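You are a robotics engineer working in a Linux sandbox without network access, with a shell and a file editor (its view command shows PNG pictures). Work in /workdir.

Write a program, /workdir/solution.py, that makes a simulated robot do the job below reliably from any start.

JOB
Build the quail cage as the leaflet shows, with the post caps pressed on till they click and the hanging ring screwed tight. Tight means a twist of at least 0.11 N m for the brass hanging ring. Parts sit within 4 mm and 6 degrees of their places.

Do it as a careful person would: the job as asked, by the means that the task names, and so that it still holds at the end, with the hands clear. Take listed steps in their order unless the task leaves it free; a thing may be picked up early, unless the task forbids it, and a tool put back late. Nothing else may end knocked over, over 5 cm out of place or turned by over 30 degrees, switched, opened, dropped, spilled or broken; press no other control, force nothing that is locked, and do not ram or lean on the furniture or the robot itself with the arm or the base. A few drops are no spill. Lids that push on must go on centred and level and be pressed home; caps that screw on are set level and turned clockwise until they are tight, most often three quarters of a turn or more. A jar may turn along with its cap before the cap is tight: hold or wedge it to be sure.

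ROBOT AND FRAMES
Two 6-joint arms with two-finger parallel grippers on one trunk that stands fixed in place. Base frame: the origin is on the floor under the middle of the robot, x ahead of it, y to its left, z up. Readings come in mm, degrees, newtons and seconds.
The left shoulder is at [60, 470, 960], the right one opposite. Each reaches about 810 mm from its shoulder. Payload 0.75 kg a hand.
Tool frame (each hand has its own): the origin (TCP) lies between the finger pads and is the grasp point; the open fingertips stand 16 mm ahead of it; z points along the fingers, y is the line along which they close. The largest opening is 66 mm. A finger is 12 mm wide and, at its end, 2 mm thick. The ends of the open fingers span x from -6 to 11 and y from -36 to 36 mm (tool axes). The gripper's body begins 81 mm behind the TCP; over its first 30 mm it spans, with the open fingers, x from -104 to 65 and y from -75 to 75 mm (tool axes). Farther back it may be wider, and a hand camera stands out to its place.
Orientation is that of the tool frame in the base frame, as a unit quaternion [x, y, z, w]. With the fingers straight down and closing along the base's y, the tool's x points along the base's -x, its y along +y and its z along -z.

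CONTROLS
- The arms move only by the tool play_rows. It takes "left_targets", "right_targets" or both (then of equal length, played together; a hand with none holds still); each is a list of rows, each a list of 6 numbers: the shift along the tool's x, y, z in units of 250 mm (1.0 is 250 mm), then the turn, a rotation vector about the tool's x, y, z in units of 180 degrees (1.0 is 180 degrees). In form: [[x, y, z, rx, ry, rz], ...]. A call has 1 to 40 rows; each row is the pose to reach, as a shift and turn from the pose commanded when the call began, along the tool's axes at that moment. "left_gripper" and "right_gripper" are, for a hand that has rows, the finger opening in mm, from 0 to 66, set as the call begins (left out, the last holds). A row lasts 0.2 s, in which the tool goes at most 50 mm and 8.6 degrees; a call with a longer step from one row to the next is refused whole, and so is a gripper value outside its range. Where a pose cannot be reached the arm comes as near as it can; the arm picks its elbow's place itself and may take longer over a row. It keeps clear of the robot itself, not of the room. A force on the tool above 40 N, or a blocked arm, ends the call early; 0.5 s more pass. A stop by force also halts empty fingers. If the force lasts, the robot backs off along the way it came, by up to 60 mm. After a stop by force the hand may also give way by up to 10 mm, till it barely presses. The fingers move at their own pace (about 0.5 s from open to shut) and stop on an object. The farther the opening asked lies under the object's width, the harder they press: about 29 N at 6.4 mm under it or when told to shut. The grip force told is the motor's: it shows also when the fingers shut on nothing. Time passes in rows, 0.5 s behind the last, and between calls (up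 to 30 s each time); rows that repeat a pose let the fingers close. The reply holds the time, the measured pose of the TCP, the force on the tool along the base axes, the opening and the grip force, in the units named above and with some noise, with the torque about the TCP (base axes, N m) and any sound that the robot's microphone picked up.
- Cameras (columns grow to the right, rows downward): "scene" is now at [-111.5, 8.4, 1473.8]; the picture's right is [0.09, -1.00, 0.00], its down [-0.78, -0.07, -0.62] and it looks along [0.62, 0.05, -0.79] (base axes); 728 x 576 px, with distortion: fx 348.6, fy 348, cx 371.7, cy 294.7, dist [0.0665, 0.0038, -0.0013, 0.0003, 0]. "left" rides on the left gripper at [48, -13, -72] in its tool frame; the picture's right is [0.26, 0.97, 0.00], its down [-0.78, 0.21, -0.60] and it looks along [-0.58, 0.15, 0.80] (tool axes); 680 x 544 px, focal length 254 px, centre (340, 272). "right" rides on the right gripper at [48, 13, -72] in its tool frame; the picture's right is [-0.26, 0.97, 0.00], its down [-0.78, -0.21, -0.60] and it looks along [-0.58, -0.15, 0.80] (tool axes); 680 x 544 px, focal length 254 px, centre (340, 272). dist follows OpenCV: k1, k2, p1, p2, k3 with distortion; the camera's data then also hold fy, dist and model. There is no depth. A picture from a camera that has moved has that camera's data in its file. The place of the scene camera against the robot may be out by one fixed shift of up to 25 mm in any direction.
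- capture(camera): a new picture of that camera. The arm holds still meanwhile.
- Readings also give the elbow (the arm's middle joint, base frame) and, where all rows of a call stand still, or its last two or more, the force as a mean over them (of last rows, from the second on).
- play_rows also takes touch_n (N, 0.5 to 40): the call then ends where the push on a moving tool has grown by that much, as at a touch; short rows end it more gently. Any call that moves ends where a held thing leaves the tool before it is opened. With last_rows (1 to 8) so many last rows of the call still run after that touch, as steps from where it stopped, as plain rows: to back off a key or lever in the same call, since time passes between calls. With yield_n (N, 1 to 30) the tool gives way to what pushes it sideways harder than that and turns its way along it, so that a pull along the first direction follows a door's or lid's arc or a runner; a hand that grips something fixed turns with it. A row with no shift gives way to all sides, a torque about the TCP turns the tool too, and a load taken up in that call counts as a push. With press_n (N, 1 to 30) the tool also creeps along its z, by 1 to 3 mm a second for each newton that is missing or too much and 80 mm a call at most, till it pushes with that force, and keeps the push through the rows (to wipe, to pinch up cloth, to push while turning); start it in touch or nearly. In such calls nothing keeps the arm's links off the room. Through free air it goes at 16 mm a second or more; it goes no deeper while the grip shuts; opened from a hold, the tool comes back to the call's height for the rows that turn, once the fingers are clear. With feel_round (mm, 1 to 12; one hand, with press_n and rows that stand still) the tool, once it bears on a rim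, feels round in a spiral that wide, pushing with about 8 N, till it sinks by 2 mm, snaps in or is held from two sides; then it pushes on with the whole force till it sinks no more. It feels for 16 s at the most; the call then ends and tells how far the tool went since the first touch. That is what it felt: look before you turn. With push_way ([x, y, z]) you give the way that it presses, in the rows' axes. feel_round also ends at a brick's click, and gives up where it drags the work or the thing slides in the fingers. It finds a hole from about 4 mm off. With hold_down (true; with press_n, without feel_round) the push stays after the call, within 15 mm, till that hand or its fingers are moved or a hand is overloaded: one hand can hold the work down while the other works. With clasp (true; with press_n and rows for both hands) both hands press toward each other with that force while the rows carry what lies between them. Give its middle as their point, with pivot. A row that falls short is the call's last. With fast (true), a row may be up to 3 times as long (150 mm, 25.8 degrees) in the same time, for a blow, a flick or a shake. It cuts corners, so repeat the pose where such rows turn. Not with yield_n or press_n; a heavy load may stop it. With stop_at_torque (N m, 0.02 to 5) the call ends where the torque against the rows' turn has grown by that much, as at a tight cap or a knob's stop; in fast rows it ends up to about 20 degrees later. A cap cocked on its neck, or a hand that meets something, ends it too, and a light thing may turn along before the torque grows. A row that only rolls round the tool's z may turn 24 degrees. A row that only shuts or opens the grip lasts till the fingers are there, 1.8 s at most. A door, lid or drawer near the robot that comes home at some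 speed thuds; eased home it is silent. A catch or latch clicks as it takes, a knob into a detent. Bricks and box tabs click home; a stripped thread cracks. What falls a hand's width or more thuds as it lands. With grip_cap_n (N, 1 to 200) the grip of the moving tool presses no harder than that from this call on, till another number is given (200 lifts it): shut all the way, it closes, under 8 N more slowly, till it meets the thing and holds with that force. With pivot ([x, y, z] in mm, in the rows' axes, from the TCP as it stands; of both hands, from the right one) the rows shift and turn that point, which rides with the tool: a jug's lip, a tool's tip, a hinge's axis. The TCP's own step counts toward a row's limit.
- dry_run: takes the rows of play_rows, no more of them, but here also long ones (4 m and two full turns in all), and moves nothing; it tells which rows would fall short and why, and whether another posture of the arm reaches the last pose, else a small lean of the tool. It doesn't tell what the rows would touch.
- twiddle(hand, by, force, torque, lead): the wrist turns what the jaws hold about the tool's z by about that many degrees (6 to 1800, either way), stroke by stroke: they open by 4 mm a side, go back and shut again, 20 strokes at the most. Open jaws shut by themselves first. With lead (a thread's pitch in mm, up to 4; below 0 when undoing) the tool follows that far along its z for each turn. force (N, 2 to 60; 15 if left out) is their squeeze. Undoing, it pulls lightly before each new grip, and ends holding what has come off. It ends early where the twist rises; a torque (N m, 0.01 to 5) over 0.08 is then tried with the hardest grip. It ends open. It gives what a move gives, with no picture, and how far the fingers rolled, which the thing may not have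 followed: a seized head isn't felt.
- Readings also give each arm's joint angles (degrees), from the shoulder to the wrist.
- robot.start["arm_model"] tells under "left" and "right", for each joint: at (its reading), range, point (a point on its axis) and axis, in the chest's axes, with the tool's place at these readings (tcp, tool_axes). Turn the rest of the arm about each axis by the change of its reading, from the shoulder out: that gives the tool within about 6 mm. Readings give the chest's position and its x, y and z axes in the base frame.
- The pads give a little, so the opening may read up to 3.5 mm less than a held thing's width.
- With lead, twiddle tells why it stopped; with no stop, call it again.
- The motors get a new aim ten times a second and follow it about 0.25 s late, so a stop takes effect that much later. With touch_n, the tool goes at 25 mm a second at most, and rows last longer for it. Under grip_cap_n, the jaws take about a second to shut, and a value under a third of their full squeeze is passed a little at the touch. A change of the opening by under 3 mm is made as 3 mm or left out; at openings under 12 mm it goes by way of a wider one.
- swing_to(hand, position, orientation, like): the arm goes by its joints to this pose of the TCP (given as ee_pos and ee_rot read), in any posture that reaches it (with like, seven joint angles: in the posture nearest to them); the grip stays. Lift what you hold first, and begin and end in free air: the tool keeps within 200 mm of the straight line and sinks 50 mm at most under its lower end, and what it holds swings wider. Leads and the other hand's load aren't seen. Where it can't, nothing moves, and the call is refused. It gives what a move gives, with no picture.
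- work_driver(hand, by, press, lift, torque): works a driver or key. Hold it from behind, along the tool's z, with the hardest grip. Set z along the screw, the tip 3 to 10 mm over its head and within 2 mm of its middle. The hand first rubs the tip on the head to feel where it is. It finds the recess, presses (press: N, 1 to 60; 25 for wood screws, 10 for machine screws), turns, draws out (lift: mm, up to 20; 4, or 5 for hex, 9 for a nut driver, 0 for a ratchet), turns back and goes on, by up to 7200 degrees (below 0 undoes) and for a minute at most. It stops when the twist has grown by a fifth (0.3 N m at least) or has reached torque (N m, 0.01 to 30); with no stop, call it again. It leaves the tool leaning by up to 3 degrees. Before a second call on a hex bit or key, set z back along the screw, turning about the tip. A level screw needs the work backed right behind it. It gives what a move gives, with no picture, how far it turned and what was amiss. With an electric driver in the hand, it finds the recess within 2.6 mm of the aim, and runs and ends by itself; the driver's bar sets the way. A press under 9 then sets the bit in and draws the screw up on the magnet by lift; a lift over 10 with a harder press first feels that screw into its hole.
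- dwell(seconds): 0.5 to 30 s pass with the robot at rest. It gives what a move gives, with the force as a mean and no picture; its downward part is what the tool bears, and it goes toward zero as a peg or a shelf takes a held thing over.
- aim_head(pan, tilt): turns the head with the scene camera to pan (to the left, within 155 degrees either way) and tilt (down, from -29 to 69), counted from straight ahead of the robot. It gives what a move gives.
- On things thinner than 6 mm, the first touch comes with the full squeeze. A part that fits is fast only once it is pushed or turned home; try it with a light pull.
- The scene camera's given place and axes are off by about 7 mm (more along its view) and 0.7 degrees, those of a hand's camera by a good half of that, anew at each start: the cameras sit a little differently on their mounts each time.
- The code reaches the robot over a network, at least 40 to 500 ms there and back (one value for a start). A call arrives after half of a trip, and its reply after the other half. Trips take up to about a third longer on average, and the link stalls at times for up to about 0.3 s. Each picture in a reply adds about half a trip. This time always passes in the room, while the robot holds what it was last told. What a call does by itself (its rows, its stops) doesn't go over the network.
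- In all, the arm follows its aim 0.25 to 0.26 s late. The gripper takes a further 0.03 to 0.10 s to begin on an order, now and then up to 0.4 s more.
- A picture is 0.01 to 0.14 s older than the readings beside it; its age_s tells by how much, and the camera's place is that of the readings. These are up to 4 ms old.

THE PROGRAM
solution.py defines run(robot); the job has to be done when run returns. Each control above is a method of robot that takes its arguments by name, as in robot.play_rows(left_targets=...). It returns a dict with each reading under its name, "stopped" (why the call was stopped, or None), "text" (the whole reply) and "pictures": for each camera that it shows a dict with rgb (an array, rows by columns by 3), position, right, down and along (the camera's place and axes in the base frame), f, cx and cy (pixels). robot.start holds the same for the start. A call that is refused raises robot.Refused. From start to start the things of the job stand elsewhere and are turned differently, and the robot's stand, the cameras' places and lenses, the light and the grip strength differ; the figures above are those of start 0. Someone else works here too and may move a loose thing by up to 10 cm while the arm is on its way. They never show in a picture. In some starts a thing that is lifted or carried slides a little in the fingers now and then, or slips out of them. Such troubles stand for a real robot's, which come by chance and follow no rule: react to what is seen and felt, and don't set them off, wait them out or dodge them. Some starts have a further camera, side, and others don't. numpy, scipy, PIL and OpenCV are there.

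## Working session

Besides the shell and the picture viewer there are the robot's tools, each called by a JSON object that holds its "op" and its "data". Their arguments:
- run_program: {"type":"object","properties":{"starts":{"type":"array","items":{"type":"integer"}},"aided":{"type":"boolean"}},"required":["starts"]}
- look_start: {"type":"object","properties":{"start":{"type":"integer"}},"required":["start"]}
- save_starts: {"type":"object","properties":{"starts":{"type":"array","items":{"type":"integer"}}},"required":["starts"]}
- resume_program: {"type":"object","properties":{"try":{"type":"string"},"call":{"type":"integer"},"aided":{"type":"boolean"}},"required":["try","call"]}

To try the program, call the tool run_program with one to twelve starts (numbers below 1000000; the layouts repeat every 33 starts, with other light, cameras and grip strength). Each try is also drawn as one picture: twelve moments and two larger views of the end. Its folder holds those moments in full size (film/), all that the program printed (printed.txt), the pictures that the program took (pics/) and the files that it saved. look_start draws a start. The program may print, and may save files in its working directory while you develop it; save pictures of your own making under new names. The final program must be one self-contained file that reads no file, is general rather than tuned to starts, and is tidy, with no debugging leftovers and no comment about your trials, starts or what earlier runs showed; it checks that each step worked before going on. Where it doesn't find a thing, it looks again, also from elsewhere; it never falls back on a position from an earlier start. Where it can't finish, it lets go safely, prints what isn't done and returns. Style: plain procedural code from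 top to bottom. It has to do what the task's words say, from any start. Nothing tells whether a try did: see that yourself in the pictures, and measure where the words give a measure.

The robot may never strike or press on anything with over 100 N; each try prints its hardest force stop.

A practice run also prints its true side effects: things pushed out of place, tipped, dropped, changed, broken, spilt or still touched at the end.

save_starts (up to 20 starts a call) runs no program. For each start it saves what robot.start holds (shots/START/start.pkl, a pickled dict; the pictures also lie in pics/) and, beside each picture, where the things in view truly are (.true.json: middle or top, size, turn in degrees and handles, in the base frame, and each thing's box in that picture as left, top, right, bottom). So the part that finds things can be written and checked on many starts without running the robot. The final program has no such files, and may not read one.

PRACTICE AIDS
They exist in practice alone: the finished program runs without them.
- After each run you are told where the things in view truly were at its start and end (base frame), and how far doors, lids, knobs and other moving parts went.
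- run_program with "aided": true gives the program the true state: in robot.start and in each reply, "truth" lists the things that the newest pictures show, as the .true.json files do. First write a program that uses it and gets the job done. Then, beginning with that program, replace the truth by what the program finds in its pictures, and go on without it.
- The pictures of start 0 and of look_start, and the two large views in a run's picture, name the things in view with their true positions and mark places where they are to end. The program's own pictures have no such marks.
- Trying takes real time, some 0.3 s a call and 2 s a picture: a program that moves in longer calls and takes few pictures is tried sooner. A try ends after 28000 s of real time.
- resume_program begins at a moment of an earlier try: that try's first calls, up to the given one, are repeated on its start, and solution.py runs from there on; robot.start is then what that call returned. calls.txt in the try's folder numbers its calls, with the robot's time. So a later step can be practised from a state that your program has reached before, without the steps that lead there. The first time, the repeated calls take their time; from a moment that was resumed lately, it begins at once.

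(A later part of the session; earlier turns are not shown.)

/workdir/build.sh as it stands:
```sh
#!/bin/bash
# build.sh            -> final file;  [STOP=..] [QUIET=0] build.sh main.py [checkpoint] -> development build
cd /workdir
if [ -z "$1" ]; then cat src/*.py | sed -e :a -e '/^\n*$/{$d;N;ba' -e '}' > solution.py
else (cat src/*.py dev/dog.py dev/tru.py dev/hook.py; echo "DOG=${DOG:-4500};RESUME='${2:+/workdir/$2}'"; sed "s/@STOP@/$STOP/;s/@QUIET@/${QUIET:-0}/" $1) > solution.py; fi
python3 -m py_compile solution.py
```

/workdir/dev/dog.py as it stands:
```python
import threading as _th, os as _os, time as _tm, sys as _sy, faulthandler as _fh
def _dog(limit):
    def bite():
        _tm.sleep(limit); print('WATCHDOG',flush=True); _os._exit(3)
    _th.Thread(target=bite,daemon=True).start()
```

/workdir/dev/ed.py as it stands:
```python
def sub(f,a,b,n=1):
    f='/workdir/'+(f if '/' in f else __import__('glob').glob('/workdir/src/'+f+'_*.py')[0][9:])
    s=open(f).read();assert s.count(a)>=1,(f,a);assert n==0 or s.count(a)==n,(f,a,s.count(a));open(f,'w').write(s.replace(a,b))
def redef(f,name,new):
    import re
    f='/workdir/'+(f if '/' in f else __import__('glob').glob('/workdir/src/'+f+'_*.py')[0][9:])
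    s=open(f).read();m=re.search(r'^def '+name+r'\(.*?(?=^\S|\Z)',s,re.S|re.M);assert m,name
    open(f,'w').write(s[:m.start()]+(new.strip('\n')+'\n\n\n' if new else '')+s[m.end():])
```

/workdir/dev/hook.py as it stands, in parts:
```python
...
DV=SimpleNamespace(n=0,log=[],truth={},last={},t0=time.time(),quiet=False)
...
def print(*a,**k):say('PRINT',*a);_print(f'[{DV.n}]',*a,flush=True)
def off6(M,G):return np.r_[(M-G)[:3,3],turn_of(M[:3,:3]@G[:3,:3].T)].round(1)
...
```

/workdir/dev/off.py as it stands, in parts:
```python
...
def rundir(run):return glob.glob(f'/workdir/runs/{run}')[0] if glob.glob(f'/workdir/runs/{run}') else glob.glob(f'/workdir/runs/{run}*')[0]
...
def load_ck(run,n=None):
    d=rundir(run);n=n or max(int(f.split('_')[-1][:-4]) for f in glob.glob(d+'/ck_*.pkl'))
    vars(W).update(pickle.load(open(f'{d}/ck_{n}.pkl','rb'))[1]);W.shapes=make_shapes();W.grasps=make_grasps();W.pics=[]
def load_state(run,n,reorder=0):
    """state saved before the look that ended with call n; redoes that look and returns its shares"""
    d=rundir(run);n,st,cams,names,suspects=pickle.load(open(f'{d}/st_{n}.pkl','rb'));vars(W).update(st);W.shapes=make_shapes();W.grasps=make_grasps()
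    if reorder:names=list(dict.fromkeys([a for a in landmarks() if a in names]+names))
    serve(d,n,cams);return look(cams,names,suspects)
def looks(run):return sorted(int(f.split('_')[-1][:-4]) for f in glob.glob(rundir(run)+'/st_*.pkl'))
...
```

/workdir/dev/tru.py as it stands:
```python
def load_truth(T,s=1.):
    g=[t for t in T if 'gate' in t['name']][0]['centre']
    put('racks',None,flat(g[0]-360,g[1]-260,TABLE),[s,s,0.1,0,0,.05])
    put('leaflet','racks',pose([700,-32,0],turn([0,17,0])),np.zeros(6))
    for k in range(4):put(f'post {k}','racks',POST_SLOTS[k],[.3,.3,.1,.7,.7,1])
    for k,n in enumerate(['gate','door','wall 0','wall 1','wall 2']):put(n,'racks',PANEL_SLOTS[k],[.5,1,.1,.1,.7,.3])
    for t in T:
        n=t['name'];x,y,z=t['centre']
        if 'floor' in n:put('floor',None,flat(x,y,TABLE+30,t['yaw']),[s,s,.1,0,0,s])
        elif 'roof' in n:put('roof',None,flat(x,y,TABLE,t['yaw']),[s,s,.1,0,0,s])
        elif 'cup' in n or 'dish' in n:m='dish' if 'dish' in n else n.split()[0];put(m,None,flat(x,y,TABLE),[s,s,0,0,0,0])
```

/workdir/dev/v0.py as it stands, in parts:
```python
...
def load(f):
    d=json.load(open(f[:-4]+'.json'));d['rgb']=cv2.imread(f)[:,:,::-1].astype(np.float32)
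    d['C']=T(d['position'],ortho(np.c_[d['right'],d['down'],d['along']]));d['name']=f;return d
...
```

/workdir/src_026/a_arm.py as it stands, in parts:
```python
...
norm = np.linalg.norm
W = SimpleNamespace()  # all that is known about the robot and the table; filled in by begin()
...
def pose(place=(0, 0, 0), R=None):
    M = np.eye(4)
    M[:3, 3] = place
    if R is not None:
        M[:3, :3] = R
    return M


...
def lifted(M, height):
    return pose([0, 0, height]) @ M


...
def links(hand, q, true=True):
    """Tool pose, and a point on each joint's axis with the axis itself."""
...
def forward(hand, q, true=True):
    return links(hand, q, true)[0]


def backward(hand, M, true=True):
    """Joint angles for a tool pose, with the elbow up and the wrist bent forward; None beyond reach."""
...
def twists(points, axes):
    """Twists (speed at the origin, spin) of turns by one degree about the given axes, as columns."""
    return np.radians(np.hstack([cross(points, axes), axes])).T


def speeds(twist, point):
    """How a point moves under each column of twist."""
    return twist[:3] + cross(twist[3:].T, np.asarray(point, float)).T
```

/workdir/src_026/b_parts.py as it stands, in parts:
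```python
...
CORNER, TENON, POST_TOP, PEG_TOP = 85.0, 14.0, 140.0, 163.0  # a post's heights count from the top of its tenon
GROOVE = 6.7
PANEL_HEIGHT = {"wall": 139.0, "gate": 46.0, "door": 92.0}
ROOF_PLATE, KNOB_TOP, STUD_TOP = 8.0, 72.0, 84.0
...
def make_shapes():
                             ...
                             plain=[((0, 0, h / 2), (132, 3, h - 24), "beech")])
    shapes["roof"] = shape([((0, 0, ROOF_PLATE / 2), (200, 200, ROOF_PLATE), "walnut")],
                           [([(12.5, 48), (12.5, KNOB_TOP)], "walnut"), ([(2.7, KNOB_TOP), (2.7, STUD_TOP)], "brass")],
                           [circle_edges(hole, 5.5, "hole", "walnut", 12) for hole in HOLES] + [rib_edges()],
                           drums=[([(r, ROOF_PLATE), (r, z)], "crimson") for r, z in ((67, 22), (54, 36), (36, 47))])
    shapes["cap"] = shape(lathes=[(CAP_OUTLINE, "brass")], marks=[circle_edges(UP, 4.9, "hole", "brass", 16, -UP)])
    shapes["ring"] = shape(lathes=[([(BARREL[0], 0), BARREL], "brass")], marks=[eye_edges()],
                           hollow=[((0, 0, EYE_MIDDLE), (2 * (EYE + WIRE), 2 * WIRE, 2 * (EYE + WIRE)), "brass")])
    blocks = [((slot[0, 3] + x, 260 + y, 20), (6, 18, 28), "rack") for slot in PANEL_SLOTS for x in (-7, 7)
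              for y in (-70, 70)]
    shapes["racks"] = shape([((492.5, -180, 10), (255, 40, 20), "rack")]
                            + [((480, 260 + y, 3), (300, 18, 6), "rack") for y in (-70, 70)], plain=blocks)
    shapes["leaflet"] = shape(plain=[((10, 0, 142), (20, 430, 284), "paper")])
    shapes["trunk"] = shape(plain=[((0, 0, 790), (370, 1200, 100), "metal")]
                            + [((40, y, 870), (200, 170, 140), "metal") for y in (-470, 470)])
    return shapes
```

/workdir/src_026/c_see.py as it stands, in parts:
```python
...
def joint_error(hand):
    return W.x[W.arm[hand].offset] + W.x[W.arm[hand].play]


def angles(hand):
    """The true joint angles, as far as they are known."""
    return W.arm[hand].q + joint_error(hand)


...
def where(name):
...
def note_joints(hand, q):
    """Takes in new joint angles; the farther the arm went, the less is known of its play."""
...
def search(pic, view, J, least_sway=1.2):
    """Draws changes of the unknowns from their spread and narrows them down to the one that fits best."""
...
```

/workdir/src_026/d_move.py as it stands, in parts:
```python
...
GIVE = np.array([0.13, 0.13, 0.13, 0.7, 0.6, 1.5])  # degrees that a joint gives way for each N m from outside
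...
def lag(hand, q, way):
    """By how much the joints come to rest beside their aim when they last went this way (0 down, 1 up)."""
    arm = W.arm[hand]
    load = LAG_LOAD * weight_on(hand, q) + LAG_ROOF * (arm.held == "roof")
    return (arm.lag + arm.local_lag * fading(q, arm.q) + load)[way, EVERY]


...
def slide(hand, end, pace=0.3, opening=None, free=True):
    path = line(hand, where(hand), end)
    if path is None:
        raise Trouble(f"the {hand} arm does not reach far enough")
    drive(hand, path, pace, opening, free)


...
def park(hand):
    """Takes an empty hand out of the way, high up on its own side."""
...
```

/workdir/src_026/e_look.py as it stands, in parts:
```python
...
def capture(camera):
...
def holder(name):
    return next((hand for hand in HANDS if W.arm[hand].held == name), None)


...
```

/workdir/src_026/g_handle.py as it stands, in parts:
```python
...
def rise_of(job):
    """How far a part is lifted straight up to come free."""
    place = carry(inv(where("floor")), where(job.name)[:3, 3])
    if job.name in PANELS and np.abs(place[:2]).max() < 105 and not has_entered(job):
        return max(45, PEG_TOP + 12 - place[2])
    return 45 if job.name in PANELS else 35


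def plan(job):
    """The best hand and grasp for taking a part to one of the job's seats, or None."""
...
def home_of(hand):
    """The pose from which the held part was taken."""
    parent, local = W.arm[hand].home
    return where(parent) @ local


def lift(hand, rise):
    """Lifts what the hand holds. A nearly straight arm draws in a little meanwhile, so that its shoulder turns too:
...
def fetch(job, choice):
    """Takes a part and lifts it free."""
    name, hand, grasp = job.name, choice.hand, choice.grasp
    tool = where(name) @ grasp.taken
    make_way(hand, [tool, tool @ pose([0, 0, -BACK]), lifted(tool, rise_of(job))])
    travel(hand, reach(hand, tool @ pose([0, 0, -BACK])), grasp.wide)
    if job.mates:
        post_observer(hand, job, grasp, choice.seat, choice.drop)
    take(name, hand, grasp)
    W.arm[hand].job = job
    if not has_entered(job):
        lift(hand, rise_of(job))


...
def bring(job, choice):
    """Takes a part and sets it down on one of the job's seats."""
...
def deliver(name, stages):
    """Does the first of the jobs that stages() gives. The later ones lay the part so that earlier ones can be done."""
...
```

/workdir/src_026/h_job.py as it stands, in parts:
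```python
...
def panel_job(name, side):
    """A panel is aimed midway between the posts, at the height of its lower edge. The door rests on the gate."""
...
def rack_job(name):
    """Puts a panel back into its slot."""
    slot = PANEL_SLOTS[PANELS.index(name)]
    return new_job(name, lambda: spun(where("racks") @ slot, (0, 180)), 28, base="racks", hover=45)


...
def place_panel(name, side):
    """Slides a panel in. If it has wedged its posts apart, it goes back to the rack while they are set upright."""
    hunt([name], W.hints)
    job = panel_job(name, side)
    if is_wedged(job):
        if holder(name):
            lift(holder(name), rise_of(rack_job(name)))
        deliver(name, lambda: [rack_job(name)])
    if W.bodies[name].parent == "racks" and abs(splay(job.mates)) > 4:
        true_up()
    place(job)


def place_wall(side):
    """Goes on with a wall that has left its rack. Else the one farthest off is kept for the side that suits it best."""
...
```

```bash
cd /workdir; cat > /tmp/t9.py <<'EOF'
exec(open('dev/off.py').read())
import sys,re,glob
np.set_printoptions(precision=1,suppress=True,linewidth=220)
for run in sys.argv[1:]:
    L=pickle.load(open(rundir(run)+'/log.pkl','rb'))
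    txt=open(rundir(run)+'/log.txt').read().split('\n')
    stops={int(re.match(r'\[(\d+)',l).group(1)):l for l in txt if 'STOPPED play' in l and 'force on' in l}
    grips=[int(re.match(r'\[(\d+)',l).group(1)) for l in txt if re.search(r'fingers 0 [1-6]\.\d ',l)]
    for g in grips:
        bef=[d for d in L if d[0]<g and d[0]>g-4][-1:];aft=[d for d in L if d[0]>g][:1]
        if not bef:continue
        b,a=bef[0],aft[0]
        if b[3][2]>58:continue
        st=stops.get(g+1)
        print(run[-3:],g,b[1][0],'q',b[3],'aim-q',b[4]-b[3],'F0',np.array(b[9]),'|',('STOP '+re.search(r'row \d+',st).group(0)+' '+re.search(r'at \d+',st).group(0)+' dq '+str((a[2][0]-b[3])[:5])) if st else 'dq '+str((a[3]-b[3])[:5])+' F '+str(np.array(a[9])))
EOF
python3 /tmp/t9.py 026_start106 026_start107 026_start109 026_start123 026_start119 026_start100 024_start86 2>&1 | cut -c1-230
```

```text
106 635 l q [ 5.4 55.2 40.9 19.7 78.2 91.5] aim-q [ 0.1 -0.6  0.4  0.2 -0.5 -0.2] F0 [2.6 0.7 4.4] | STOP row 7 at 47 dq [ 0.4  0.6 -3.  -1.6  3.9]
106 651 l q [  8.8  56.2  37.2   9.1  80.1 -82.3] aim-q [ 0.1 -0.4 -0.6  0.1  0.2  0.1] F0 [-12.6   2.6   1.2] | STOP row 7 at 47 dq [ 0.4  0.6 -2.8 -0.3  4.3]
106 664 l q [ 13.   45.5  56.7  -0.4  78.9 -76.5] aim-q [ 0.  -0.3  0.1  0.1 -0.3  0.4] F0 [ 3.5 -1.1  4.6] | dq [ 0.1 -1.6 -5.8 -0.   7.7] F [-0.9  1.5 -7.3]
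106 723 l q [ 15.4  53.   43.5 -13.4  75.8 109.8] aim-q [-0.  -0.3 -0.2 -0.5 -0.1 -0.2] F0 [ 2.3 -0.4  4.7] | dq [-10.9  -9.3  -1.3  14.   -3. ] F [28.2 -3.5  3.9]
106 737 l q [ 5.9 55.  41.4 19.4 77.8 91.9] aim-q [ 0.2 -0.5  0.   0.1 -0.5  0.2] F0 [-2.9  0.9  4. ] | STOP row 7 at 48 dq [ 0.3  0.2 -1.2 -0.8  2.3]
106 753 l q [  9.   56.5  37.1   9.2  80.1 -81.9] aim-q [ 0.1 -3.2 -0.1  0.1 -0.4  0.1] F0 [20.  -2.6 -2.4] | STOP row 8 at 44 dq [ 0.2  0.2 -2.5 -0.7  4.3]
106 768 l q [ 15.3  54.6  40.8 -12.7  77.7 109.3] aim-q [-0.1 -0.3 -0.7 -0.   0.3  0.2] F0 [-15.5   3.5   0.3] | STOP row 8 at 50 dq [-0.3  0.6 -2.9  1.   4.7]
106 781 l q [-4.2 60.6 42.1 51.7 82.8 73.9] aim-q [ 0.2 -0.3 -0.2  0.4 -0.   0. ] F0 [0.8 1.5 3.9] | dq [ 0.1 -2.5 -3.8 -0.2  4.3] F [-0.8 -0.5 -6.3]
107 448 l q [ 8.2 53.1 43.1 -5.  77.6 97.4] aim-q [-0.  -0.7  0.3 -0.  -0.5 -0.1] F0 [ 3.9 -0.8  4.2] | STOP row 7 at 48 dq [ 0.   1.4 -2.9  0.1  4.2]
107 463 l q [  8.6  52.7  43.8  -5.   77.5 -82.3] aim-q [ 0.1 -0.6 -0.3  0.1  0.   0.4] F0 [-12.9   2.8   0.1] | STOP row 7 at 54 dq [ 0.   1.1 -1.9  0.1  3.1]
107 532 l q [-1.1 53.8 46.5 26.8 76.9 79.5] aim-q [ 0.2 -2.8 -0.4  0.4  0.2 -0. ] F0 [23.8  0.8 -2.6] | STOP row 8 at 47 dq [ 0.5  1.2 -4.  -2.3  4.7]
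107 549 l q [  -0.6   52.6   48.1   26.8   75.9 -100.4] aim-q [ 0.2 -0.2 -0.6  0.3  0.2 -0.1] F0 [0.2 0.8 4.4] | STOP row 8 at 45 dq [ 0.4  1.5 -4.4 -2.1  4.7]
107 566 l q [-1.4 54.7 45.1 27.6 78.  79.3] aim-q [ 0.1 -2.9 -1.  -0.   0.3  0.5] F0 [ 8.7  0.1 -5. ] | STOP row 8 at 44 dq [ 0.6  0.4 -2.7 -2.6  3.8]
107 582 l q [  -1.2   54.2   45.8   27.8   78.1 -101.5] aim-q [-0.2 -0.4 -0.3  0.4 -0.   0.1] F0 [ 1.3 -0.6  3.1] | STOP row 8 at 47 dq [ 0.2  0.6 -2.3 -1.4  3.4]
107 598 l q [ 18.   57.5  40.1 -35.9  82.7 -65.2] aim-q [-0.1 -3.2  0.4 -0.1 -0.3  0.4] F0 [24.  -8.1 -1.9] | STOP row 8 at 49 dq [-0.4  0.  -2.   2.   3.5]
107 613 l q [ 16.   56.1  42.2 -35.7  81.2 113.6] aim-q [-0.2 -3.2  0.7 -0.3 -0.5  0.1] F0 [21.6 -5.8 -2.8] | STOP row 8 at 45 dq [-0.5  0.3 -2.5  2.1  4. ]
109 504 l q [ 4.5 52.6 43.3  4.6 78.2 97.6] aim-q [ 0.  -0.5  0.2 -0.4 -0.4  0.2] F0 [ 3.4 -0.4  4.2] | STOP row 7 at 49 dq [ 0.   1.2 -2.3 -0.1  3. ]
109 519 l q [  5.5  52.3  43.9   4.   77.7 -81.7] aim-q [-0.1 -0.5 -0.2  0.   0.   0.1] F0 [4.6 0.1 4.2] | STOP row 6 at 49 dq [ 0.1  0.2 -1.  -0.2  2.6]
109 579 l q [-4.7 60.  34.3 34.9 87.4 86.3] aim-q [-0.2 -0.1 -1.   0.2  0.4  0. ] F0 [2.5 0.1 3.3] | dq [-0.2 -1.8 -5.9  0.1  6.6] F [-5.7 -0.6 -5.2]
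123 355 l q [  9.7  51.4  45.5   7.4  73.8 -79.5] aim-q [-0.2 -2.9 -0.4  0.1  0.2 -0.2] F0 [22.5 -4.7 -0.6] | STOP row 7 at 54 dq [ 0.1  1.  -1.9 -0.5  2.9]
123 370 l q [ 12.4  54.7  39.8  -2.8  78.2 105.4] aim-q [-0.2 -0.5 -0.4  0.1 -0.  -0.2] F0 [-3.1  0.1  2.5] | STOP row 5 at 43 dq [-0.   0.1 -0.6  0.3  2.2]
123 433 l q [ 3.1 58.3 37.3 28.2 82.3 92.2] aim-q [ 0.1 -0.8  0.   0.2 -0.4  0.2] F0 [11.5  0.7  2.7] | dq [ 0.1 -2.5 -3.4 -0.3  5.1] F [ 4.8  0.1 -6. ]
119 510 l q [ 18.2  50.6  52.8 -30.9  88.1 -63.3] aim-q [ 0.1 -2.9 -0.9  0.3  0.3  0.2] F0 [-1.6  1.3 -6.8] | dq [-0.  -2.4 -4.4  0.4  6. ] F [-2.   0.8 -7.4]
119 564 l q [  4.5  54.3  41.4   7.9  79.  -83.5] aim-q [-0.2 -0.6 -0.5  0.1 -0.1  0. ] F0 [-23.9   1.2  -0.9] | dq [-0.1 -1.6 -4.7 -0.   7.4] F [-1.6  0.5 -7. ]
100 534 l q [10.1 60.2 37.5 43.5 72.8 90.3] aim-q [ 0.2 -0.4 -0.9  0.  -0.1  0.1] F0 [-21.5   4.4   2.3] | dq [-0.2 -1.7 -5.5 -1.   5.9] F [ 9.4 -2.  -5.1]
100 651 l q [ 19.6  51.3  48.   22.7  74.2 106.9] aim-q [-0.2 -0.3 -0.9  0.1  0.3  0.2] F0 [-12.5   4.7   1. ] | dq [-0.1 -1.8 -5.1 -0.4  6.6] F [-3.3  0.4 -7.8]
t86 402 l q [ 15.1  46.9  57.  -21.7  83.4 -66.8] aim-q [ 0.2 -0.4 -0.1 -0.3 -0.1  0.1] F0 [ 5.9 -1.1  4.6] | dq [ 0.2 -1.9 -4.7 -0.1  6.4] F [-1.5  0.8 -7.1]
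t86 460 l q [  4.6  53.3  43.    7.6  78.9 -83. ] aim-q [-0.1 -0.2 -1.1 -0.   0.3  0.1] F0 [-24.2   1.5  -1.9] | STOP row 4 at 40 dq [ 0.  -0.1  0.  -0.1  0.4]
t86 475 l q [  7.1  54.   40.   -2.4  80.8 102. ] aim-q [ 0.2 -0.2 -0.3 -0.1  0.   0.1] F0 [4.3 0.2 5. ] | STOP row 5 at 40 dq [ 0.1  0.   0.2 -0.   1.3]
t86 489 l q [-2.3 56.1 42.4 29.3 80.4 85.4] aim-q [ 0.2 -0.7  0.3  0.2 -0.2 -0.1] F0 [-2.8  0.4  2.6] | STOP row 5 at 40 dq [ 0.1 -0.7  1.  -0.1  1. ]
t86 504 l q [  4.3  53.3  42.9   8.3  78.5 -83.5] aim-q [ 0.2 -0.1 -0.6  0.1  0.3  0.1] F0 [ 2.6 -0.1  5. ] | STOP row 5 at 40 dq [ 0.   0.   0.  -0.1  1. ]
t86 519 l q [  7.   54.2  40.2  -2.2  80.4 101.7] aim-q [-0.2 -0.5 -0.7  0.1 -0.1 -0.1] F0 [-23.6   2.9  -0.1] | STOP row 5 at 40 dq [-0.  -0.3  0.5  0.2  1.2]
t86 533 l q [ 14.7  53.7  45.  -25.6  77.5 -64.2] aim-q [-0.2 -0.6  0.2 -0.1 -0.3 -0.1] F0 [-4.3  1.3  2.3] | STOP row 5 at 40 dq [ 0.1 -0.9  1.7 -0.1 -0.1]
```

```bash
cd /workdir; python3 dev/lg.py 026_start107 436 470 | cut -c1-220; cat > /tmp/t10.py <<'EOF'
exec(open('dev/off.py').read())
import sys
np.set_printoptions(precision=2,suppress=True,linewidth=220)
run,g=sys.argv[1],int(sys.argv[2])
ls=[n for n in looks(run) if n<=g];load_state(run,ls[-1])
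L=pickle.load(open(rundir(run)+'/log.pkl','rb'))
b=[d for d in L if d[0]<g][-1];hand=b[1]
note_joints(hand,b[3]);a=W.arm[hand];a.aim=b[4];a.way=b[5];a.held='wall 2'
def play(hand,aims,opening=None,**k):
    print('q',a.q,'aim',a.aim)
    for x in aims:print(x-a.q,forward(hand,x,False)[:3,3])
    raise SystemExit
lift(hand,45)
EOF
python3 /tmp/t10.py 026_start107 448; python3 /tmp/t10.py 026_start119 564
```

```text
438 try slid wall 0 [-0.2 0.1 -0.8 -0.2 -0. -0.3]
438 rl dish=96 blue=73 yellow=86 p0=91 p1=79 p2=97 p3=81 f=58 w0=97 w 0:[0.1 0.1 2.6 -0.8 -0.2 -0.3] | F[-2.9 -5.6] wall 0[0. 1.3 3.1]t0/0.8
438 splay 1.4 h 2.6
438 splay 1.4 h 2.6
438 sits wall 0 True [0.8 3.7]
438 CK place_wall back
438 splay 0.3 h -23.5
438 splay 0.3 h -23.5
438 splay 0.3 h -23.5
442 l w2=69 w 2:[3.6 -0.7 -0. 0. -0.9 0.1] | wall 2[-0.5 -4.1 0.5]t0/1.6
444 l w2=53 | wall 2[-0.4 -3.9 0.5]t0/1.5
448 fingers 0 4.8 31.8
449 STOPPED play_rows stopped in row 7 (left hand): the force on the tool passed its limit at 48 N (the readings are from after the stop); the commanded pose is now the measured one
449 PRINT Trying again: the left arm was stopped: stopped in row 7 (left hand): the force on the tool passed its limit at 48 N (the readings are from after the stop); the commanded pose is now the measured one
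453 l w2=92 | wall 2[-0.1 -4.4 -1.6]t0/1.9
454 splay 0.3 h -24.6
454 splay 0.3 h -24.6
454 splay 0.3 h -24.6
457 l w2=49 | wall 2[-0.2 -4.2 -1.6]t0/1.9
459 l w2=49 | wall 2[-0.4 -4.1 -1.6]t0/1.8
463 fingers 0 3.8 31.5
464 STOPPED play_rows stopped in row 7 (left hand): the force on the tool passed its limit at 54 N (the readings are from after the stop); the commanded pose is now the measured one
464 PRINT Trying again: the left arm was stopped: stopped in row 7 (left hand): the force on the tool passed its limit at 54 N (the readings are from after the stop); the commanded pose is now the measured one
468 l w2=83 | wall 2[-0.2 -4.3 -1.5]t0/1.2
469 splay 0.3 h -23.5
469 splay 0.3 h -23.5
469 splay 0.3 h -23.5
q [ 8.22 53.06 43.12 -4.99 77.65 97.4 ] aim [ 8.2  52.4  43.4  -5.02 77.13 97.35]
[-0.03 -3.27 -0.48 -0.03  0.19 -0.05] [657.65 401.19 898.96]
[-0.03 -3.6  -0.99 -0.03  1.04 -0.05] [656.93 401.34 904.95]
[-0.03 -4.05 -1.87 -0.03  2.37 -0.05] [655.86 401.57 913.93]
[-0.03 -4.43 -2.86 -0.03  3.75 -0.05] [654.78 401.8  922.92]
[-0.03 -4.75 -3.98 -0.03  5.19 -0.05] [653.68 402.02 931.9 ]
[-0.03 -4.91 -4.82 -0.03  6.19 -0.05] [652.95 402.16 937.89]
[-0.03 -4.99 -5.24 -0.03  6.69 -0.05] [652.55 402.23 940.87]
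[-0.03 -4.99 -5.24 -0.03  6.69 -0.05] [652.55 402.23 940.87]
q [  4.54  54.33  41.43   7.91  78.98 -83.5 ] aim [  4.35  53.75  40.96   8.02  78.84 -83.48]
[-0.19 -2.91 -0.73  0.1   0.28  0.02] [657.95 397.05 893.43]
[-0.19 -3.29 -1.16  0.1   1.07  0.27] [657.18 397.04 899.54]
[-0.19 -3.81 -1.92  0.1   2.32  0.49] [656.03 397.03 908.7 ]
[-0.19 -4.27 -2.79 -0.    3.61  0.71] [654.88 397.39 917.8 ]
[-0.19 -4.67 -3.79 -0.    4.97  0.95] [653.69 397.4  926.95]
[-0.19 -4.88 -4.55 -0.    5.92  1.11] [652.9  397.42 933.04]
[-0.19 -4.99 -4.93 -0.    6.39  1.11] [652.47 397.43 936.08]
[-0.19 -4.99 -4.93 -0.    6.39  1.11] [652.47 397.43 936.08]
```

View /workdir/runs/026_start107/film.png

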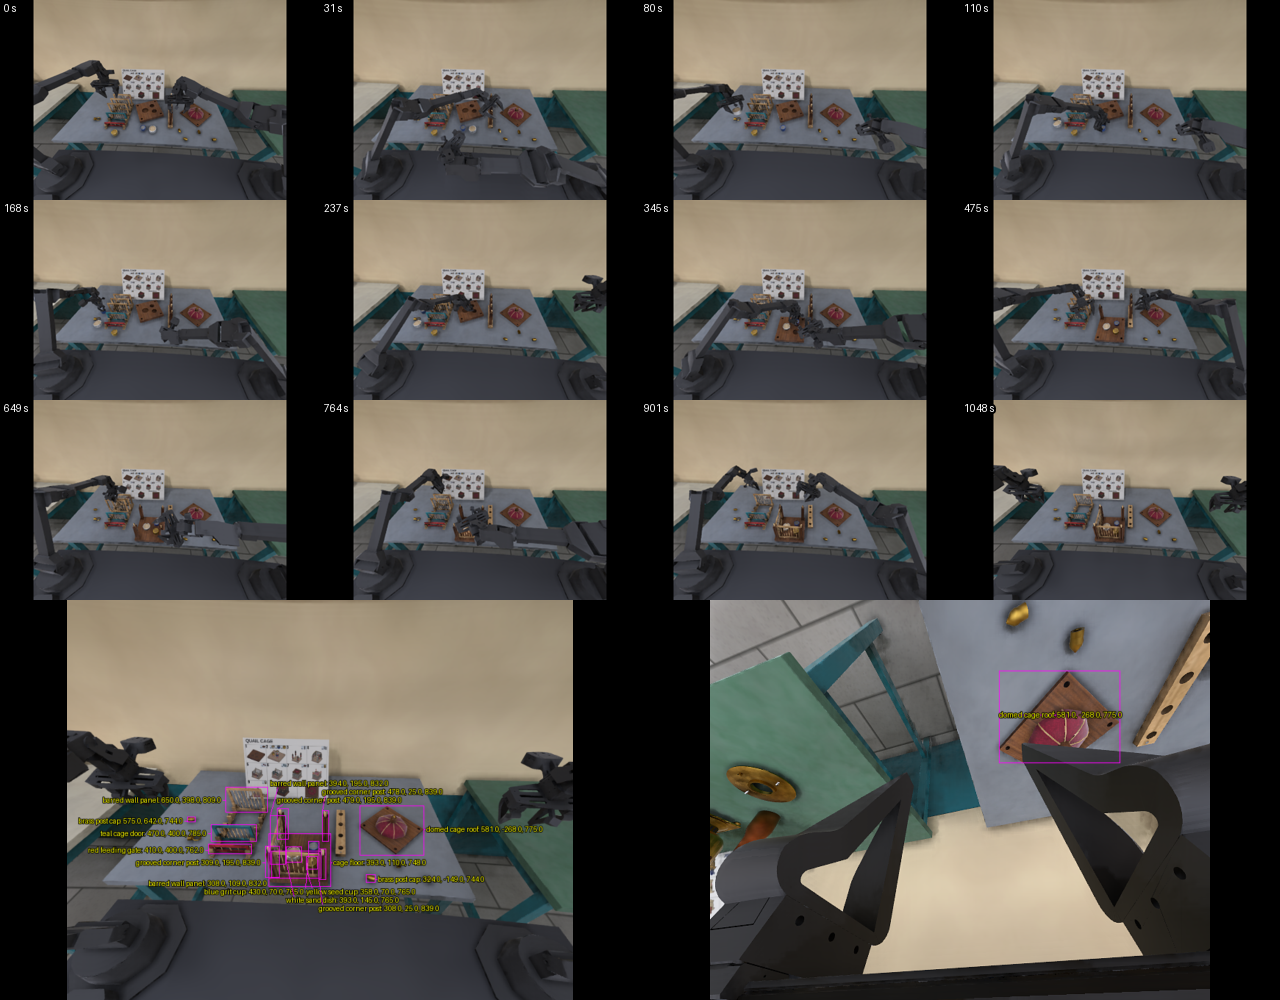

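```bash
cd /workdir; cat > dev/x1.py <<'EOF'
def rep(hand,tag,T0):
    W.robot.capture(camera=hand)
    t=[t for t in DV.truth if 'wall' in t['name'] and t['centre'][0]>620]
    a=W.arm[hand]
    print(tag,'tool',off6(where(hand),T0),'F',W.reply[hand+'_force'],'T',W.reply[hand+'_wrist_torque'],'op',a.opening,'q-aim',(a.q-a.aim)[[1,2,4]].round(1),[(x['centre'],x['tilt'],x['yaw']) for x in t])
def lift(hand,rise):
    T0=where(hand);print('z',T0[:3,2],'y',T0[:3,1],T0[:3,3]);rep(hand,'start',T0)
    for h in range(4,41,4):
        slide(hand,lifted(T0,h),0.2,free=False);rep(hand,h,T0)
        if norm(W.reply[hand+'_force'])>30:break
    raise ValueError('done')
def dev_run(robot):
    DV.quiet=1
    place_wall('back')
EOF
ls runs/026_start107/ck_438.pkl; DOG=1500 ./build.sh dev/x1.py runs/026_start107/ck_438.pkl
```

```text
runs/026_start107/ck_438.pkl
```

{"op": "resume_program", "data": {"try": "026_start107", "call": 438, "aided": true}}

```text
start 107: the program ran to its end; ended at 767 s after 30 calls; force stops 0; side effects: qafas panel is still touched; picture: runs/027_start107/film.png
truly, at the start (base frame, mm): cage floor middle [587.0, 157.0, 748.0], turned 24.0 degrees; yellow seed cup middle [342.0, 380.0, 749.0], turned -122.0 degrees; blue grit cup middle [392.0, 176.0, 749.0], turned 151.0 degrees; white sand dish middle [385.0, 98.0, 749.0], turned 10.0 degrees; grooved corner post middle [445.0, -40.0, 828.0], turned -90.0 degrees; grooved corner post middle [510.0, -40.0, 828.0], turned -90.0 degrees; grooved corner post middle [575.0, -40.0, 828.0], turned -90.0 degrees; grooved corner post middle [640.0, -40.0, 828.0], turned -90.0 degrees; red feeding gate middle [410.0, 400.0, 762.0], turned -90.0 degrees; teal cage door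 middle [470.0, 400.0, 785.0], turned -90.0 degrees; barred wall panel middle [530.0, 400.0, 808.0], turned -90.0 degrees; barred wall panel middle [590.0, 400.0, 808.0], turned -90.0 degrees; barred wall panel middle [650.0, 400.0, 808.0], turned -90.0 degrees; domed cage roof middle [581.0, -268.0, 775.0], turned -136.0 degrees; brass post cap middle [324.0, -149.0, 744.0], turned -106.0 degrees; brass post cap middle [388.0, -114.0, 744.0], turned 17.0 degrees
truly, at the end (base frame, mm): cage floor middle [393.0, 110.0, 748.0], turned 0.0 degrees; yellow seed cup middle [358.0, 70.0, 765.0], turned -152.0 degrees; blue grit cup middle [430.0, 70.0, 765.0], turned 150.0 degrees; white sand dish middle [393.0, 145.0, 765.0], turned 18.0 degrees; grooved corner post middle [479.0, 195.0, 839.0], turned -90.0 degrees; grooved corner post middle [309.0, 195.0, 839.0], turned -89.0 degrees; grooved corner post middle [478.0, 25.0, 839.0], turned -90.0 degrees; grooved corner post middle [308.0, 25.0, 839.0], turned -91.0 degrees; red feeding gate middle [410.0, 400.0, 762.0], turned -90.0 degrees; teal cage door middle [470.0, 400.0, 785.0], turned -90.0 degrees; barred wall panel middle [308.0, 110.0, 832.0], turned -90.0 degrees; barred wall panel middle [590.0, 400.0, 808.0], turned -90.0 degrees; barred wall panel middle [649.0, 402.0, 834.0], turned -91.0 degrees; domed cage roof middle [581.0, -268.0, 775.0], turned -136.0 degrees; brass post cap middle [575.0, 642.0, 744.0], turned 13.0 degrees; brass hanging ring middle [472.0, 578.0, 742.0], turned 14.0 degrees
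[447] z [ 0.12 -0.   -0.99] y [-0.99  0.   -0.12] [645.31 399.89 864.16]
[448] start tool [0. 0. 0. 0. 0. 0.] F [-16.0, 3.4, 5.9] T [-0.05, 0.5, -0.02] op 4.5 q-aim [ 0.5 -0.2  1.2] [([650.0, 400.0, 809.0], 0, -90.0)]
[450] 4 tool [-2.9 -0.9  1.8  0.2  0.9 -0. ] F [-16.3, 2.3, -8.8] T [0.15, 0.4, -0.06] op 3.5 q-aim [3.2 0.4 0.8] [([649.0, 399.0, 810.0], 2, -90.0)]
[452] 8 tool [-2.3 -3.1  6.1  0.1  0.8 -0.2] F [1.4, -1.0, -4.9] T [0.16, 0.65, -0.08] op 3.8 q-aim [3.3 0.1 1.2] [([649.0, 398.0, 814.0], 2, -90.0)]
[454] 12 tool [-1.9 -3.   7.7 -0.   0.7 -0.2] F [17.6, -4.3, -1.4] T [0.2, 1.01, -0.04] op 3.8 q-aim [3.4 0.4 0.7] [([649.0, 398.0, 816.0], 2, -90.0)]
[456] 16 tool [-4.1 -3.   8.   0.   1.3 -0.1] F [-9.9, -0.5, -13.5] T [0.2, 0.37, -0.02] op 3.2 q-aim [3.5 0.9 0.4] [([648.0, 398.0, 816.0], 2, -90.0)]
[458] 20 tool [-4.2 -5.6 11.  -0.3  1.4 -0.5] F [-1.7, -3.2, -12.1] T [0.34, 0.74, 0.08] op 3.2 q-aim [3.6 0.9 0.4] [([648.0, 397.0, 818.0], 3, -90.0)]
[460] 24 tool [-4.5 -7.6 14.6 -0.5  1.5 -0.5] F [-20.6, -0.5, -18.8] T [0.28, 0.29, 0.04] op 3.2 q-aim [3.7 0.8 0.4] [([648.0, 396.0, 820.0], 5, -90.0)]
[462] 28 tool [-4.5 -8.4 15.3 -0.4  1.5 -0.6] F [-10.1, -1.8, -18.8] T [-0.01, 0.28, 0.05] op 3.2 q-aim [ 3.8  1.2 -0.1] [([648.0, 395.0, 820.0], 5, -90.0)]
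[464] 32 tool [-4.5 -9.  19.5 -0.4  1.6 -0.6] F [-2.7, -2.7, -15.8] T [0.26, 0.47, 0.03] op 3.5 q-aim [3.9 1.  0.1] [([648.0, 395.0, 822.0], 6, -90.0)]
[466] 36 tool [-2.1 -4.7 31.4 -0.   1.2 -0.8] F [-3.7, -0.7, -6.6] T [-0.1, 0.2, -0.19] op 3.8 q-aim [ 4.  -0.7  1.3] [([649.0, 401.0, 833.0], 8, -91.0)]
[468] 40 tool [-3.  -3.7 32.1  0.1  1.2 -0.8] F [2.3, -1.9, -5.6] T [-0.16, 0.05, -0.19] op 3.5 q-aim [ 3.7 -0.1  0.8] [([649.0, 402.0, 834.0], 8, -91.0)]
[468] END ValueError('done')
```

```bash
cd /workdir; cat > /tmp/e3.py <<'EOF'
exec(open('dev/ed.py').read())
redef('g','lift','''
def draw_out(hand):
    """Draws a panel out of its slot. A leaning grip cants it, which would jam it, so the hand steers against that."""
    tool, against = home_of(hand) @ W.arm[hand].grasp.taken, np.zeros(3)
    for _ in range(8):
        x, y, height = (where(hand) - tool)[:3, 3]
        if height > SLOT:
            return
        against = np.clip(against - [x, y, 0], -8, 8)
        slide(hand, lifted(pose(against) @ tool, height + 10), 0.2, free=False)


def lift(hand, job):
    """Lifts the part that has been taken until it is free."""
    grasp, end = W.arm[hand].grasp, lifted(where(hand), rise_of(job))
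    if W.arm[hand].home[0] == "racks" and not np.allclose(grasp.taken, grasp.pose):
        draw_out(hand)
    slide(hand, end, 0.2, free=False)
''')
sub('g','lift(hand, rise_of(job))','lift(hand, job)')
sub('h','lift(holder(name), rise_of(rack_job(name)))','slide(holder(name), lifted(where(holder(name)), rise_of(rack_job(name))), 0.2, free=False)')
sub('h','(0, 180)), 28, base="racks"','(0, 180)), SLOT, base="racks"')
sub('b','GROOVE = 6.7\n','GROOVE, SLOT = 6.7, 28.0  # the width of a groove in a post, and the depth of a slot in the rack\n')
sub('b','(6, 18, 28)','(6, 18, SLOT)')
EOF
python3 /tmp/e3.py; cat > dev/x1.py <<'EOF'
def rep(hand,tag,T0):
    W.robot.capture(camera=hand)
    t=[t for t in DV.truth if 'wall' in t['name'] and t['centre'][0]>620]
    a=W.arm[hand]
    print(tag,'tool',off6(where(hand),T0),'F',W.reply[hand+'_force'],'op',a.opening,'q-aim',(a.q-a.aim)[[1,2,4]].round(1),[(x['centre'],x['tilt'],x['yaw']) for x in t])
_lift=lift;_slide=slide
def lift(hand,job):
    global slide
    T0=home_of(hand)@W.arm[hand].grasp.taken;print('z',T0[:3,2],T0[:3,3]);rep(hand,'start',T0)
    def slide(hand,end,*a,**k):
        _slide(hand,end,*a,**k);rep(hand,(end-T0)[:3,3].round(1),T0)
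    try:_lift(hand,job)
    finally:slide=_slide
def dev_run(robot):
    DV.quiet=1
    for k in range(3):
        job=panel_job('wall 2','back');c=plan(job);job.mates=[]
        fetch(job,c)
        deliver('wall 2',lambda:[rack_job('wall 2')]) if 0 else bring(rack_job('wall 2'),None)
        print('back',[(x['centre'],x['tilt'],x['yaw']) for x in DV.truth if 'wall' in x['name'] and x['centre'][0]>620])
    park('left')
EOF
DOG=1500 ./build.sh dev/x1.py runs/026_start107/ck_438.pkl
```

```text
(no output)
```

{"op": "resume_program", "data": {"try": "026_start107", "call": 438, "aided": true}}

```text
start 107: the program ran to its end; ended at 763 s after 28 calls; force stops 0; side effects: qafas panel is still touched; picture: runs/028_start107/film.png
truly, at the start (base frame, mm): cage floor middle [587.0, 157.0, 748.0], turned 24.0 degrees; yellow seed cup middle [342.0, 380.0, 749.0], turned -122.0 degrees; blue grit cup middle [392.0, 176.0, 749.0], turned 151.0 degrees; white sand dish middle [385.0, 98.0, 749.0], turned 10.0 degrees; grooved corner post middle [445.0, -40.0, 828.0], turned -90.0 degrees; grooved corner post middle [510.0, -40.0, 828.0], turned -90.0 degrees; grooved corner post middle [575.0, -40.0, 828.0], turned -90.0 degrees; grooved corner post middle [640.0, -40.0, 828.0], turned -90.0 degrees; red feeding gate middle [410.0, 400.0, 762.0], turned -90.0 degrees; teal cage door middle [470.0, 400.0, 785.0], turned -90.0 degrees; barred wall panel middle [530.0, 400.0, 808.0], turned -90.0 degrees; barred wall panel middle [590.0, 400.0, 808.0], turned -90.0 degrees; barred wall panel middle [650.0, 400.0, 808.0], turned -90.0 degrees; domed cage roof middle [581.0, -268.0, 775.0], turned -136.0 degrees; brass post cap middle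 [324.0, -149.0, 744.0], turned -106.0 degrees; brass post cap middle [388.0, -114.0, 744.0], turned 17.0 degrees
truly, at the end (base frame, mm): cage floor middle [393.0, 110.0, 748.0], turned 0.0 degrees; yellow seed cup middle [358.0, 70.0, 765.0], turned -152.0 degrees; blue grit cup middle [430.0, 70.0, 765.0], turned 150.0 degrees; white sand dish middle [393.0, 145.0, 765.0], turned 18.0 degrees; grooved corner post middle [479.0, 195.0, 839.0], turned -90.0 degrees; grooved corner post middle [309.0, 195.0, 839.0], turned -89.0 degrees; grooved corner post middle [478.0, 25.0, 839.0], turned -90.0 degrees; grooved corner post middle [308.0, 25.0, 839.0], turned -91.0 degrees; red feeding gate middle [410.0, 400.0, 762.0], turned -90.0 degrees; teal cage door middle [470.0, 400.0, 785.0], turned -90.0 degrees; barred wall panel middle [308.0, 110.0, 832.0], turned -90.0 degrees; barred wall panel middle [590.0, 400.0, 808.0], turned -90.0 degrees; barred wall panel middle [658.0, 399.0, 851.0], turned -90.0 degrees; domed cage roof middle [581.0, -268.0, 775.0], turned -136.0 degrees; brass post cap middle [324.0, -149.0, 744.0], turned -106.0 degrees; brass post cap middle [575.0, 642.0, 744.0], turned 13.0 degrees
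[446] z [ 0.13  0.   -0.99] [647.81 399.41 864.02]
[447] start tool [-1.  -0.2 -0.5 -0.1  0.3 -0. ] F [9.3, -1.5, 13.1] op 5.1 q-aim [ 0.7 -0.3  0.8] [([651.0, 400.0, 809.0], 1, -90.0)]
[449] [1.  0.2 9.5] tool [-3.6 -0.3  1.5  0.1  1.6 -0.1] F [-28.5, 4.7, -3.6] op 3.8 q-aim [1.2 0.8 0.7] [([650.0, 400.0, 810.0], 1, -90.0)]
[451] [ 4.7  0.5 11.5] tool [-0.9 -0.4  1.9  0.2  2.  -0. ] F [-32.8, 4.2, -4.6] op 4.2 q-aim [1.6 0.4 1.2] [([651.0, 400.0, 810.0], 0, -90.0)]
[453] [ 5.5  0.9 11.9] tool [ 1.1 -0.8  3.1  0.2  1.5 -0.2] F [11.6, -2.5, -4.0] op 4.8 q-aim [3.6 0.9 1.1] [([652.0, 400.0, 811.0], 2, -90.0)]
[455] [ 4.4  1.7 13.1] tool [-0.4 -0.7  3.3  0.2  1.7 -0.4] F [19.7, -4.7, 0.1] op 4.5 q-aim [ 3.7 -0.1  1.2] [([651.0, 400.0, 811.0], 1, -90.0)]
[457] [ 4.8  2.4 13.3] tool [ 0.1 -0.6  4.9  0.   1.6 -0.4] F [-14.8, 0.4, -7.8] op 4.5 q-aim [3.6 0.7 1.3] [([652.0, 400.0, 814.0], 1, -90.0)]
[459] [ 4.7  3.1 14.9] tool [ 1.2 -0.1  7.2 -0.2  1.3 -0.3] F [-3.6, -2.0, -6.7] op 4.8 q-aim [3.7 0.4 1.2] [([652.0, 400.0, 815.0], 2, -90.0)]
[461] [ 3.5  3.2 17.2] tool [-1.3  0.   8.  -0.2  1.7 -0.2] F [1.6, -0.7, -5.8] op 4.2 q-aim [ 3.7 -0.1  1.2] [([651.0, 400.0, 815.0], 0, -90.0)]
[463] [ 4.8  3.2 18. ] tool [ 2.2  0.1 11.6 -0.3  0.7 -0.4] F [0.1, -2.1, -4.6] op 5.4 q-aim [3.1 1.2 0.9] [([652.0, 400.0, 819.0], 2, -90.0)]
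[465] [-1.  -0.2 44.5] tool [-1.3 -1.2 43.4 -0.4  0.3 -0.1] F [0.3, 0.5, -5.6] op 2.6 q-aim [ 2.9  0.8 -0.3] [([658.0, 399.0, 851.0], 7, -90.0)]
[466] END Trouble('the wall 2 cannot be brought to its place')
```

```bash
cd /workdir; cat > /tmp/e4.py <<'EOF'
exec(open('dev/ed.py').read())
redef('g','draw_out','''
def draw_out(hand):
    """Draws a panel out of its slot. A leaning grip cants it, and a pull to the side would then jam it. So the arm
    goes the way in which it gives to an upward force."""
    q = backward(hand, home_of(hand) @ W.arm[hand].grasp.taken)
    q = angles(hand) if q is None else q
    tool, points, axes = links(hand, q)
    rising = speeds(twists(points, axes), tool[:3, 3])[2]
    way = GIVE * rising / (GIVE @ np.square(rising))
    drive(hand, [q + way * height for height in (5, SLOT + 10)], 0.2, free=False)
''')
EOF
python3 /tmp/e4.py; cat > dev/x1.py <<'EOF'
def rep(hand,tag,T0):
    W.robot.capture(camera=hand)
    t=[t for t in DV.truth if 'wall' in t['name'] and t['centre'][0]>620]
    a=W.arm[hand]
    print(tag,'tool',off6(where(hand),T0),'F',W.reply[hand+'_force'],'op',a.opening,'q-aim',(a.q-a.aim)[[1,2,4]].round(1),[(x['centre'],x['tilt'],x['yaw']) for x in t])
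_lift=lift;_drive0=drive
def lift(hand,job):
    global drive
    T0=home_of(hand)@W.arm[hand].grasp.taken;print('z',T0[:3,2],T0[:3,3]);rep(hand,'start',T0)
    def drive(hand,path,*a,**k):
        if len(path)==2 and DV.steps:
            for s in (.2,.4,.6,.8):_drive0(hand,[path[0]+(path[1]-path[0])*s],*a,**k);rep(hand,s,T0)
        _drive0(hand,path[-1:] if len(path)==2 and DV.steps else path,*a,**k);rep(hand,(forward(hand,path[-1])-T0)[:3,3].round(1),T0)
    try:_lift(hand,job)
    finally:drive=_drive0
    T1=where(hand)
    for h in (36,30,22,14,7,0,-3):slide(hand,lifted(pose([-16,0,0])@T0,h) if h>25 else lifted(pose([-h/3,0,0])@T0,h),0.2,free=False)
    rep(hand,'down',T0)
    raise ValueError
def dev_run(robot):
    DV.quiet=1;DV.steps=@STOP@
    job=panel_job('wall 2','back');c=plan(job);job.mates=[]
    fetch(job,c)
EOF
sed -i '/^    T1=where/,/^    rep(hand,.down/d' dev/x1.py; STOP=0 DOG=1500 ./build.sh dev/x1.py runs/026_start107/ck_438.pkl
```

```text
(no output)
```

{"op": "resume_program", "data": {"try": "026_start107", "call": 438, "aided": true}}

```text
start 107: the program ran to its end; ended at 747 s after 10 calls; force stops 0; side effects: qafas panel is still touched; picture: runs/029_start107/film.png
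truly, at the start (base frame, mm): cage floor middle [587.0, 157.0, 748.0], turned 24.0 degrees; yellow seed cup middle [342.0, 380.0, 749.0], turned -122.0 degrees; blue grit cup middle [392.0, 176.0, 749.0], turned 151.0 degrees; white sand dish middle [385.0, 98.0, 749.0], turned 10.0 degrees; grooved corner post middle [445.0, -40.0, 828.0], turned -90.0 degrees; grooved corner post middle [510.0, -40.0, 828.0], turned -90.0 degrees; grooved corner post middle [575.0, -40.0, 828.0], turned -90.0 degrees; grooved corner post middle [640.0, -40.0, 828.0], turned -90.0 degrees; red feeding gate middle [410.0, 400.0, 762.0], turned -90.0 degrees; teal cage door middle [470.0, 400.0, 785.0], turned -90.0 degrees; barred wall panel middle [530.0, 400.0, 808.0], turned -90.0 degrees; barred wall panel middle [590.0, 400.0, 808.0], turned -90.0 degrees; barred wall panel middle [650.0, 400.0, 808.0], turned -90.0 degrees; domed cage roof middle [581.0, -268.0, 775.0], turned -136.0 degrees; brass post cap middle [324.0, -149.0, 744.0], turned -106.0 degrees; brass post cap middle [388.0, -114.0, 744.0], turned 17.0 degrees
truly, at the end (base frame, mm): cage floor middle [393.0, 110.0, 748.0], turned 0.0 degrees; yellow seed cup middle [358.0, 70.0, 765.0], turned -152.0 degrees; blue grit cup middle [430.0, 70.0, 765.0], turned 150.0 degrees; white sand dish middle [393.0, 145.0, 765.0], turned 18.0 degrees; grooved corner post middle [479.0, 195.0, 839.0], turned -90.0 degrees; grooved corner post middle [309.0, 195.0, 839.0], turned -89.0 degrees; grooved corner post middle [478.0, 25.0, 839.0], turned -90.0 degrees; grooved corner post middle [308.0, 25.0, 839.0], turned -91.0 degrees; red feeding gate middle [410.0, 400.0, 762.0], turned -90.0 degrees; teal cage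 door middle [470.0, 400.0, 785.0], turned -90.0 degrees; barred wall panel middle [308.0, 110.0, 832.0], turned -90.0 degrees; barred wall panel middle [590.0, 400.0, 808.0], turned -90.0 degrees; barred wall panel middle [652.0, 399.0, 813.0], turned -90.0 degrees; domed cage roof middle [581.0, -268.0, 775.0], turned -136.0 degrees; brass post cap middle [324.0, -149.0, 744.0], turned -106.0 degrees; brass post cap middle [575.0, 642.0, 744.0], turned 13.0 degrees
[446] z [ 0.13 -0.   -0.99] [647.04 399.36 864.03]
[447] start tool [-2.1 -0.7 -0.1 -0.1  0.6  0. ] F [-20.6, 3.6, 4.8] op 4.2 q-aim [ 0.6 -0.2  1. ] [([650.0, 400.0, 809.0], 0, -90.0)]
[448] END Trouble('the left arm is held up')
```

```bash
cd /workdir; ls runs/029_start107/ck_*; python3 - <<'EOF'
exec(open('dev/off.py').read())
import glob
np.set_printoptions(precision=2,suppress=True,linewidth=200)
load_ck(glob.glob('runs/029_start107/ck_*.pkl')[-1])
a=W.arm['left'];T0=home_of('left')@a.grasp.taken
print(a.q,a.q-a.aim,a.way,lag('left',a.q,a.way));print((where('left')-T0)[:3,3],where('left')[:3,2],(forward('left',a.aim+lag('left',a.q,a.way)+joint_error('left'))-T0)[:3,3], angles('left')-backward('left',T0))
print(a.opening,a.grasp.pose, a.lag)
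EOF
STOP=1 DOG=1500 ./build.sh dev/x1.py runs/026_start107/ck_438.pkl
```

```text
runs/029_start107/ck_448.pklTraceback (most recent call last):
  File "<stdin>", line 4, in <module>
  File "<string>", line 48, in load_ck
  File "<string>", line 40, in rundir
IndexError: list index out of range
```

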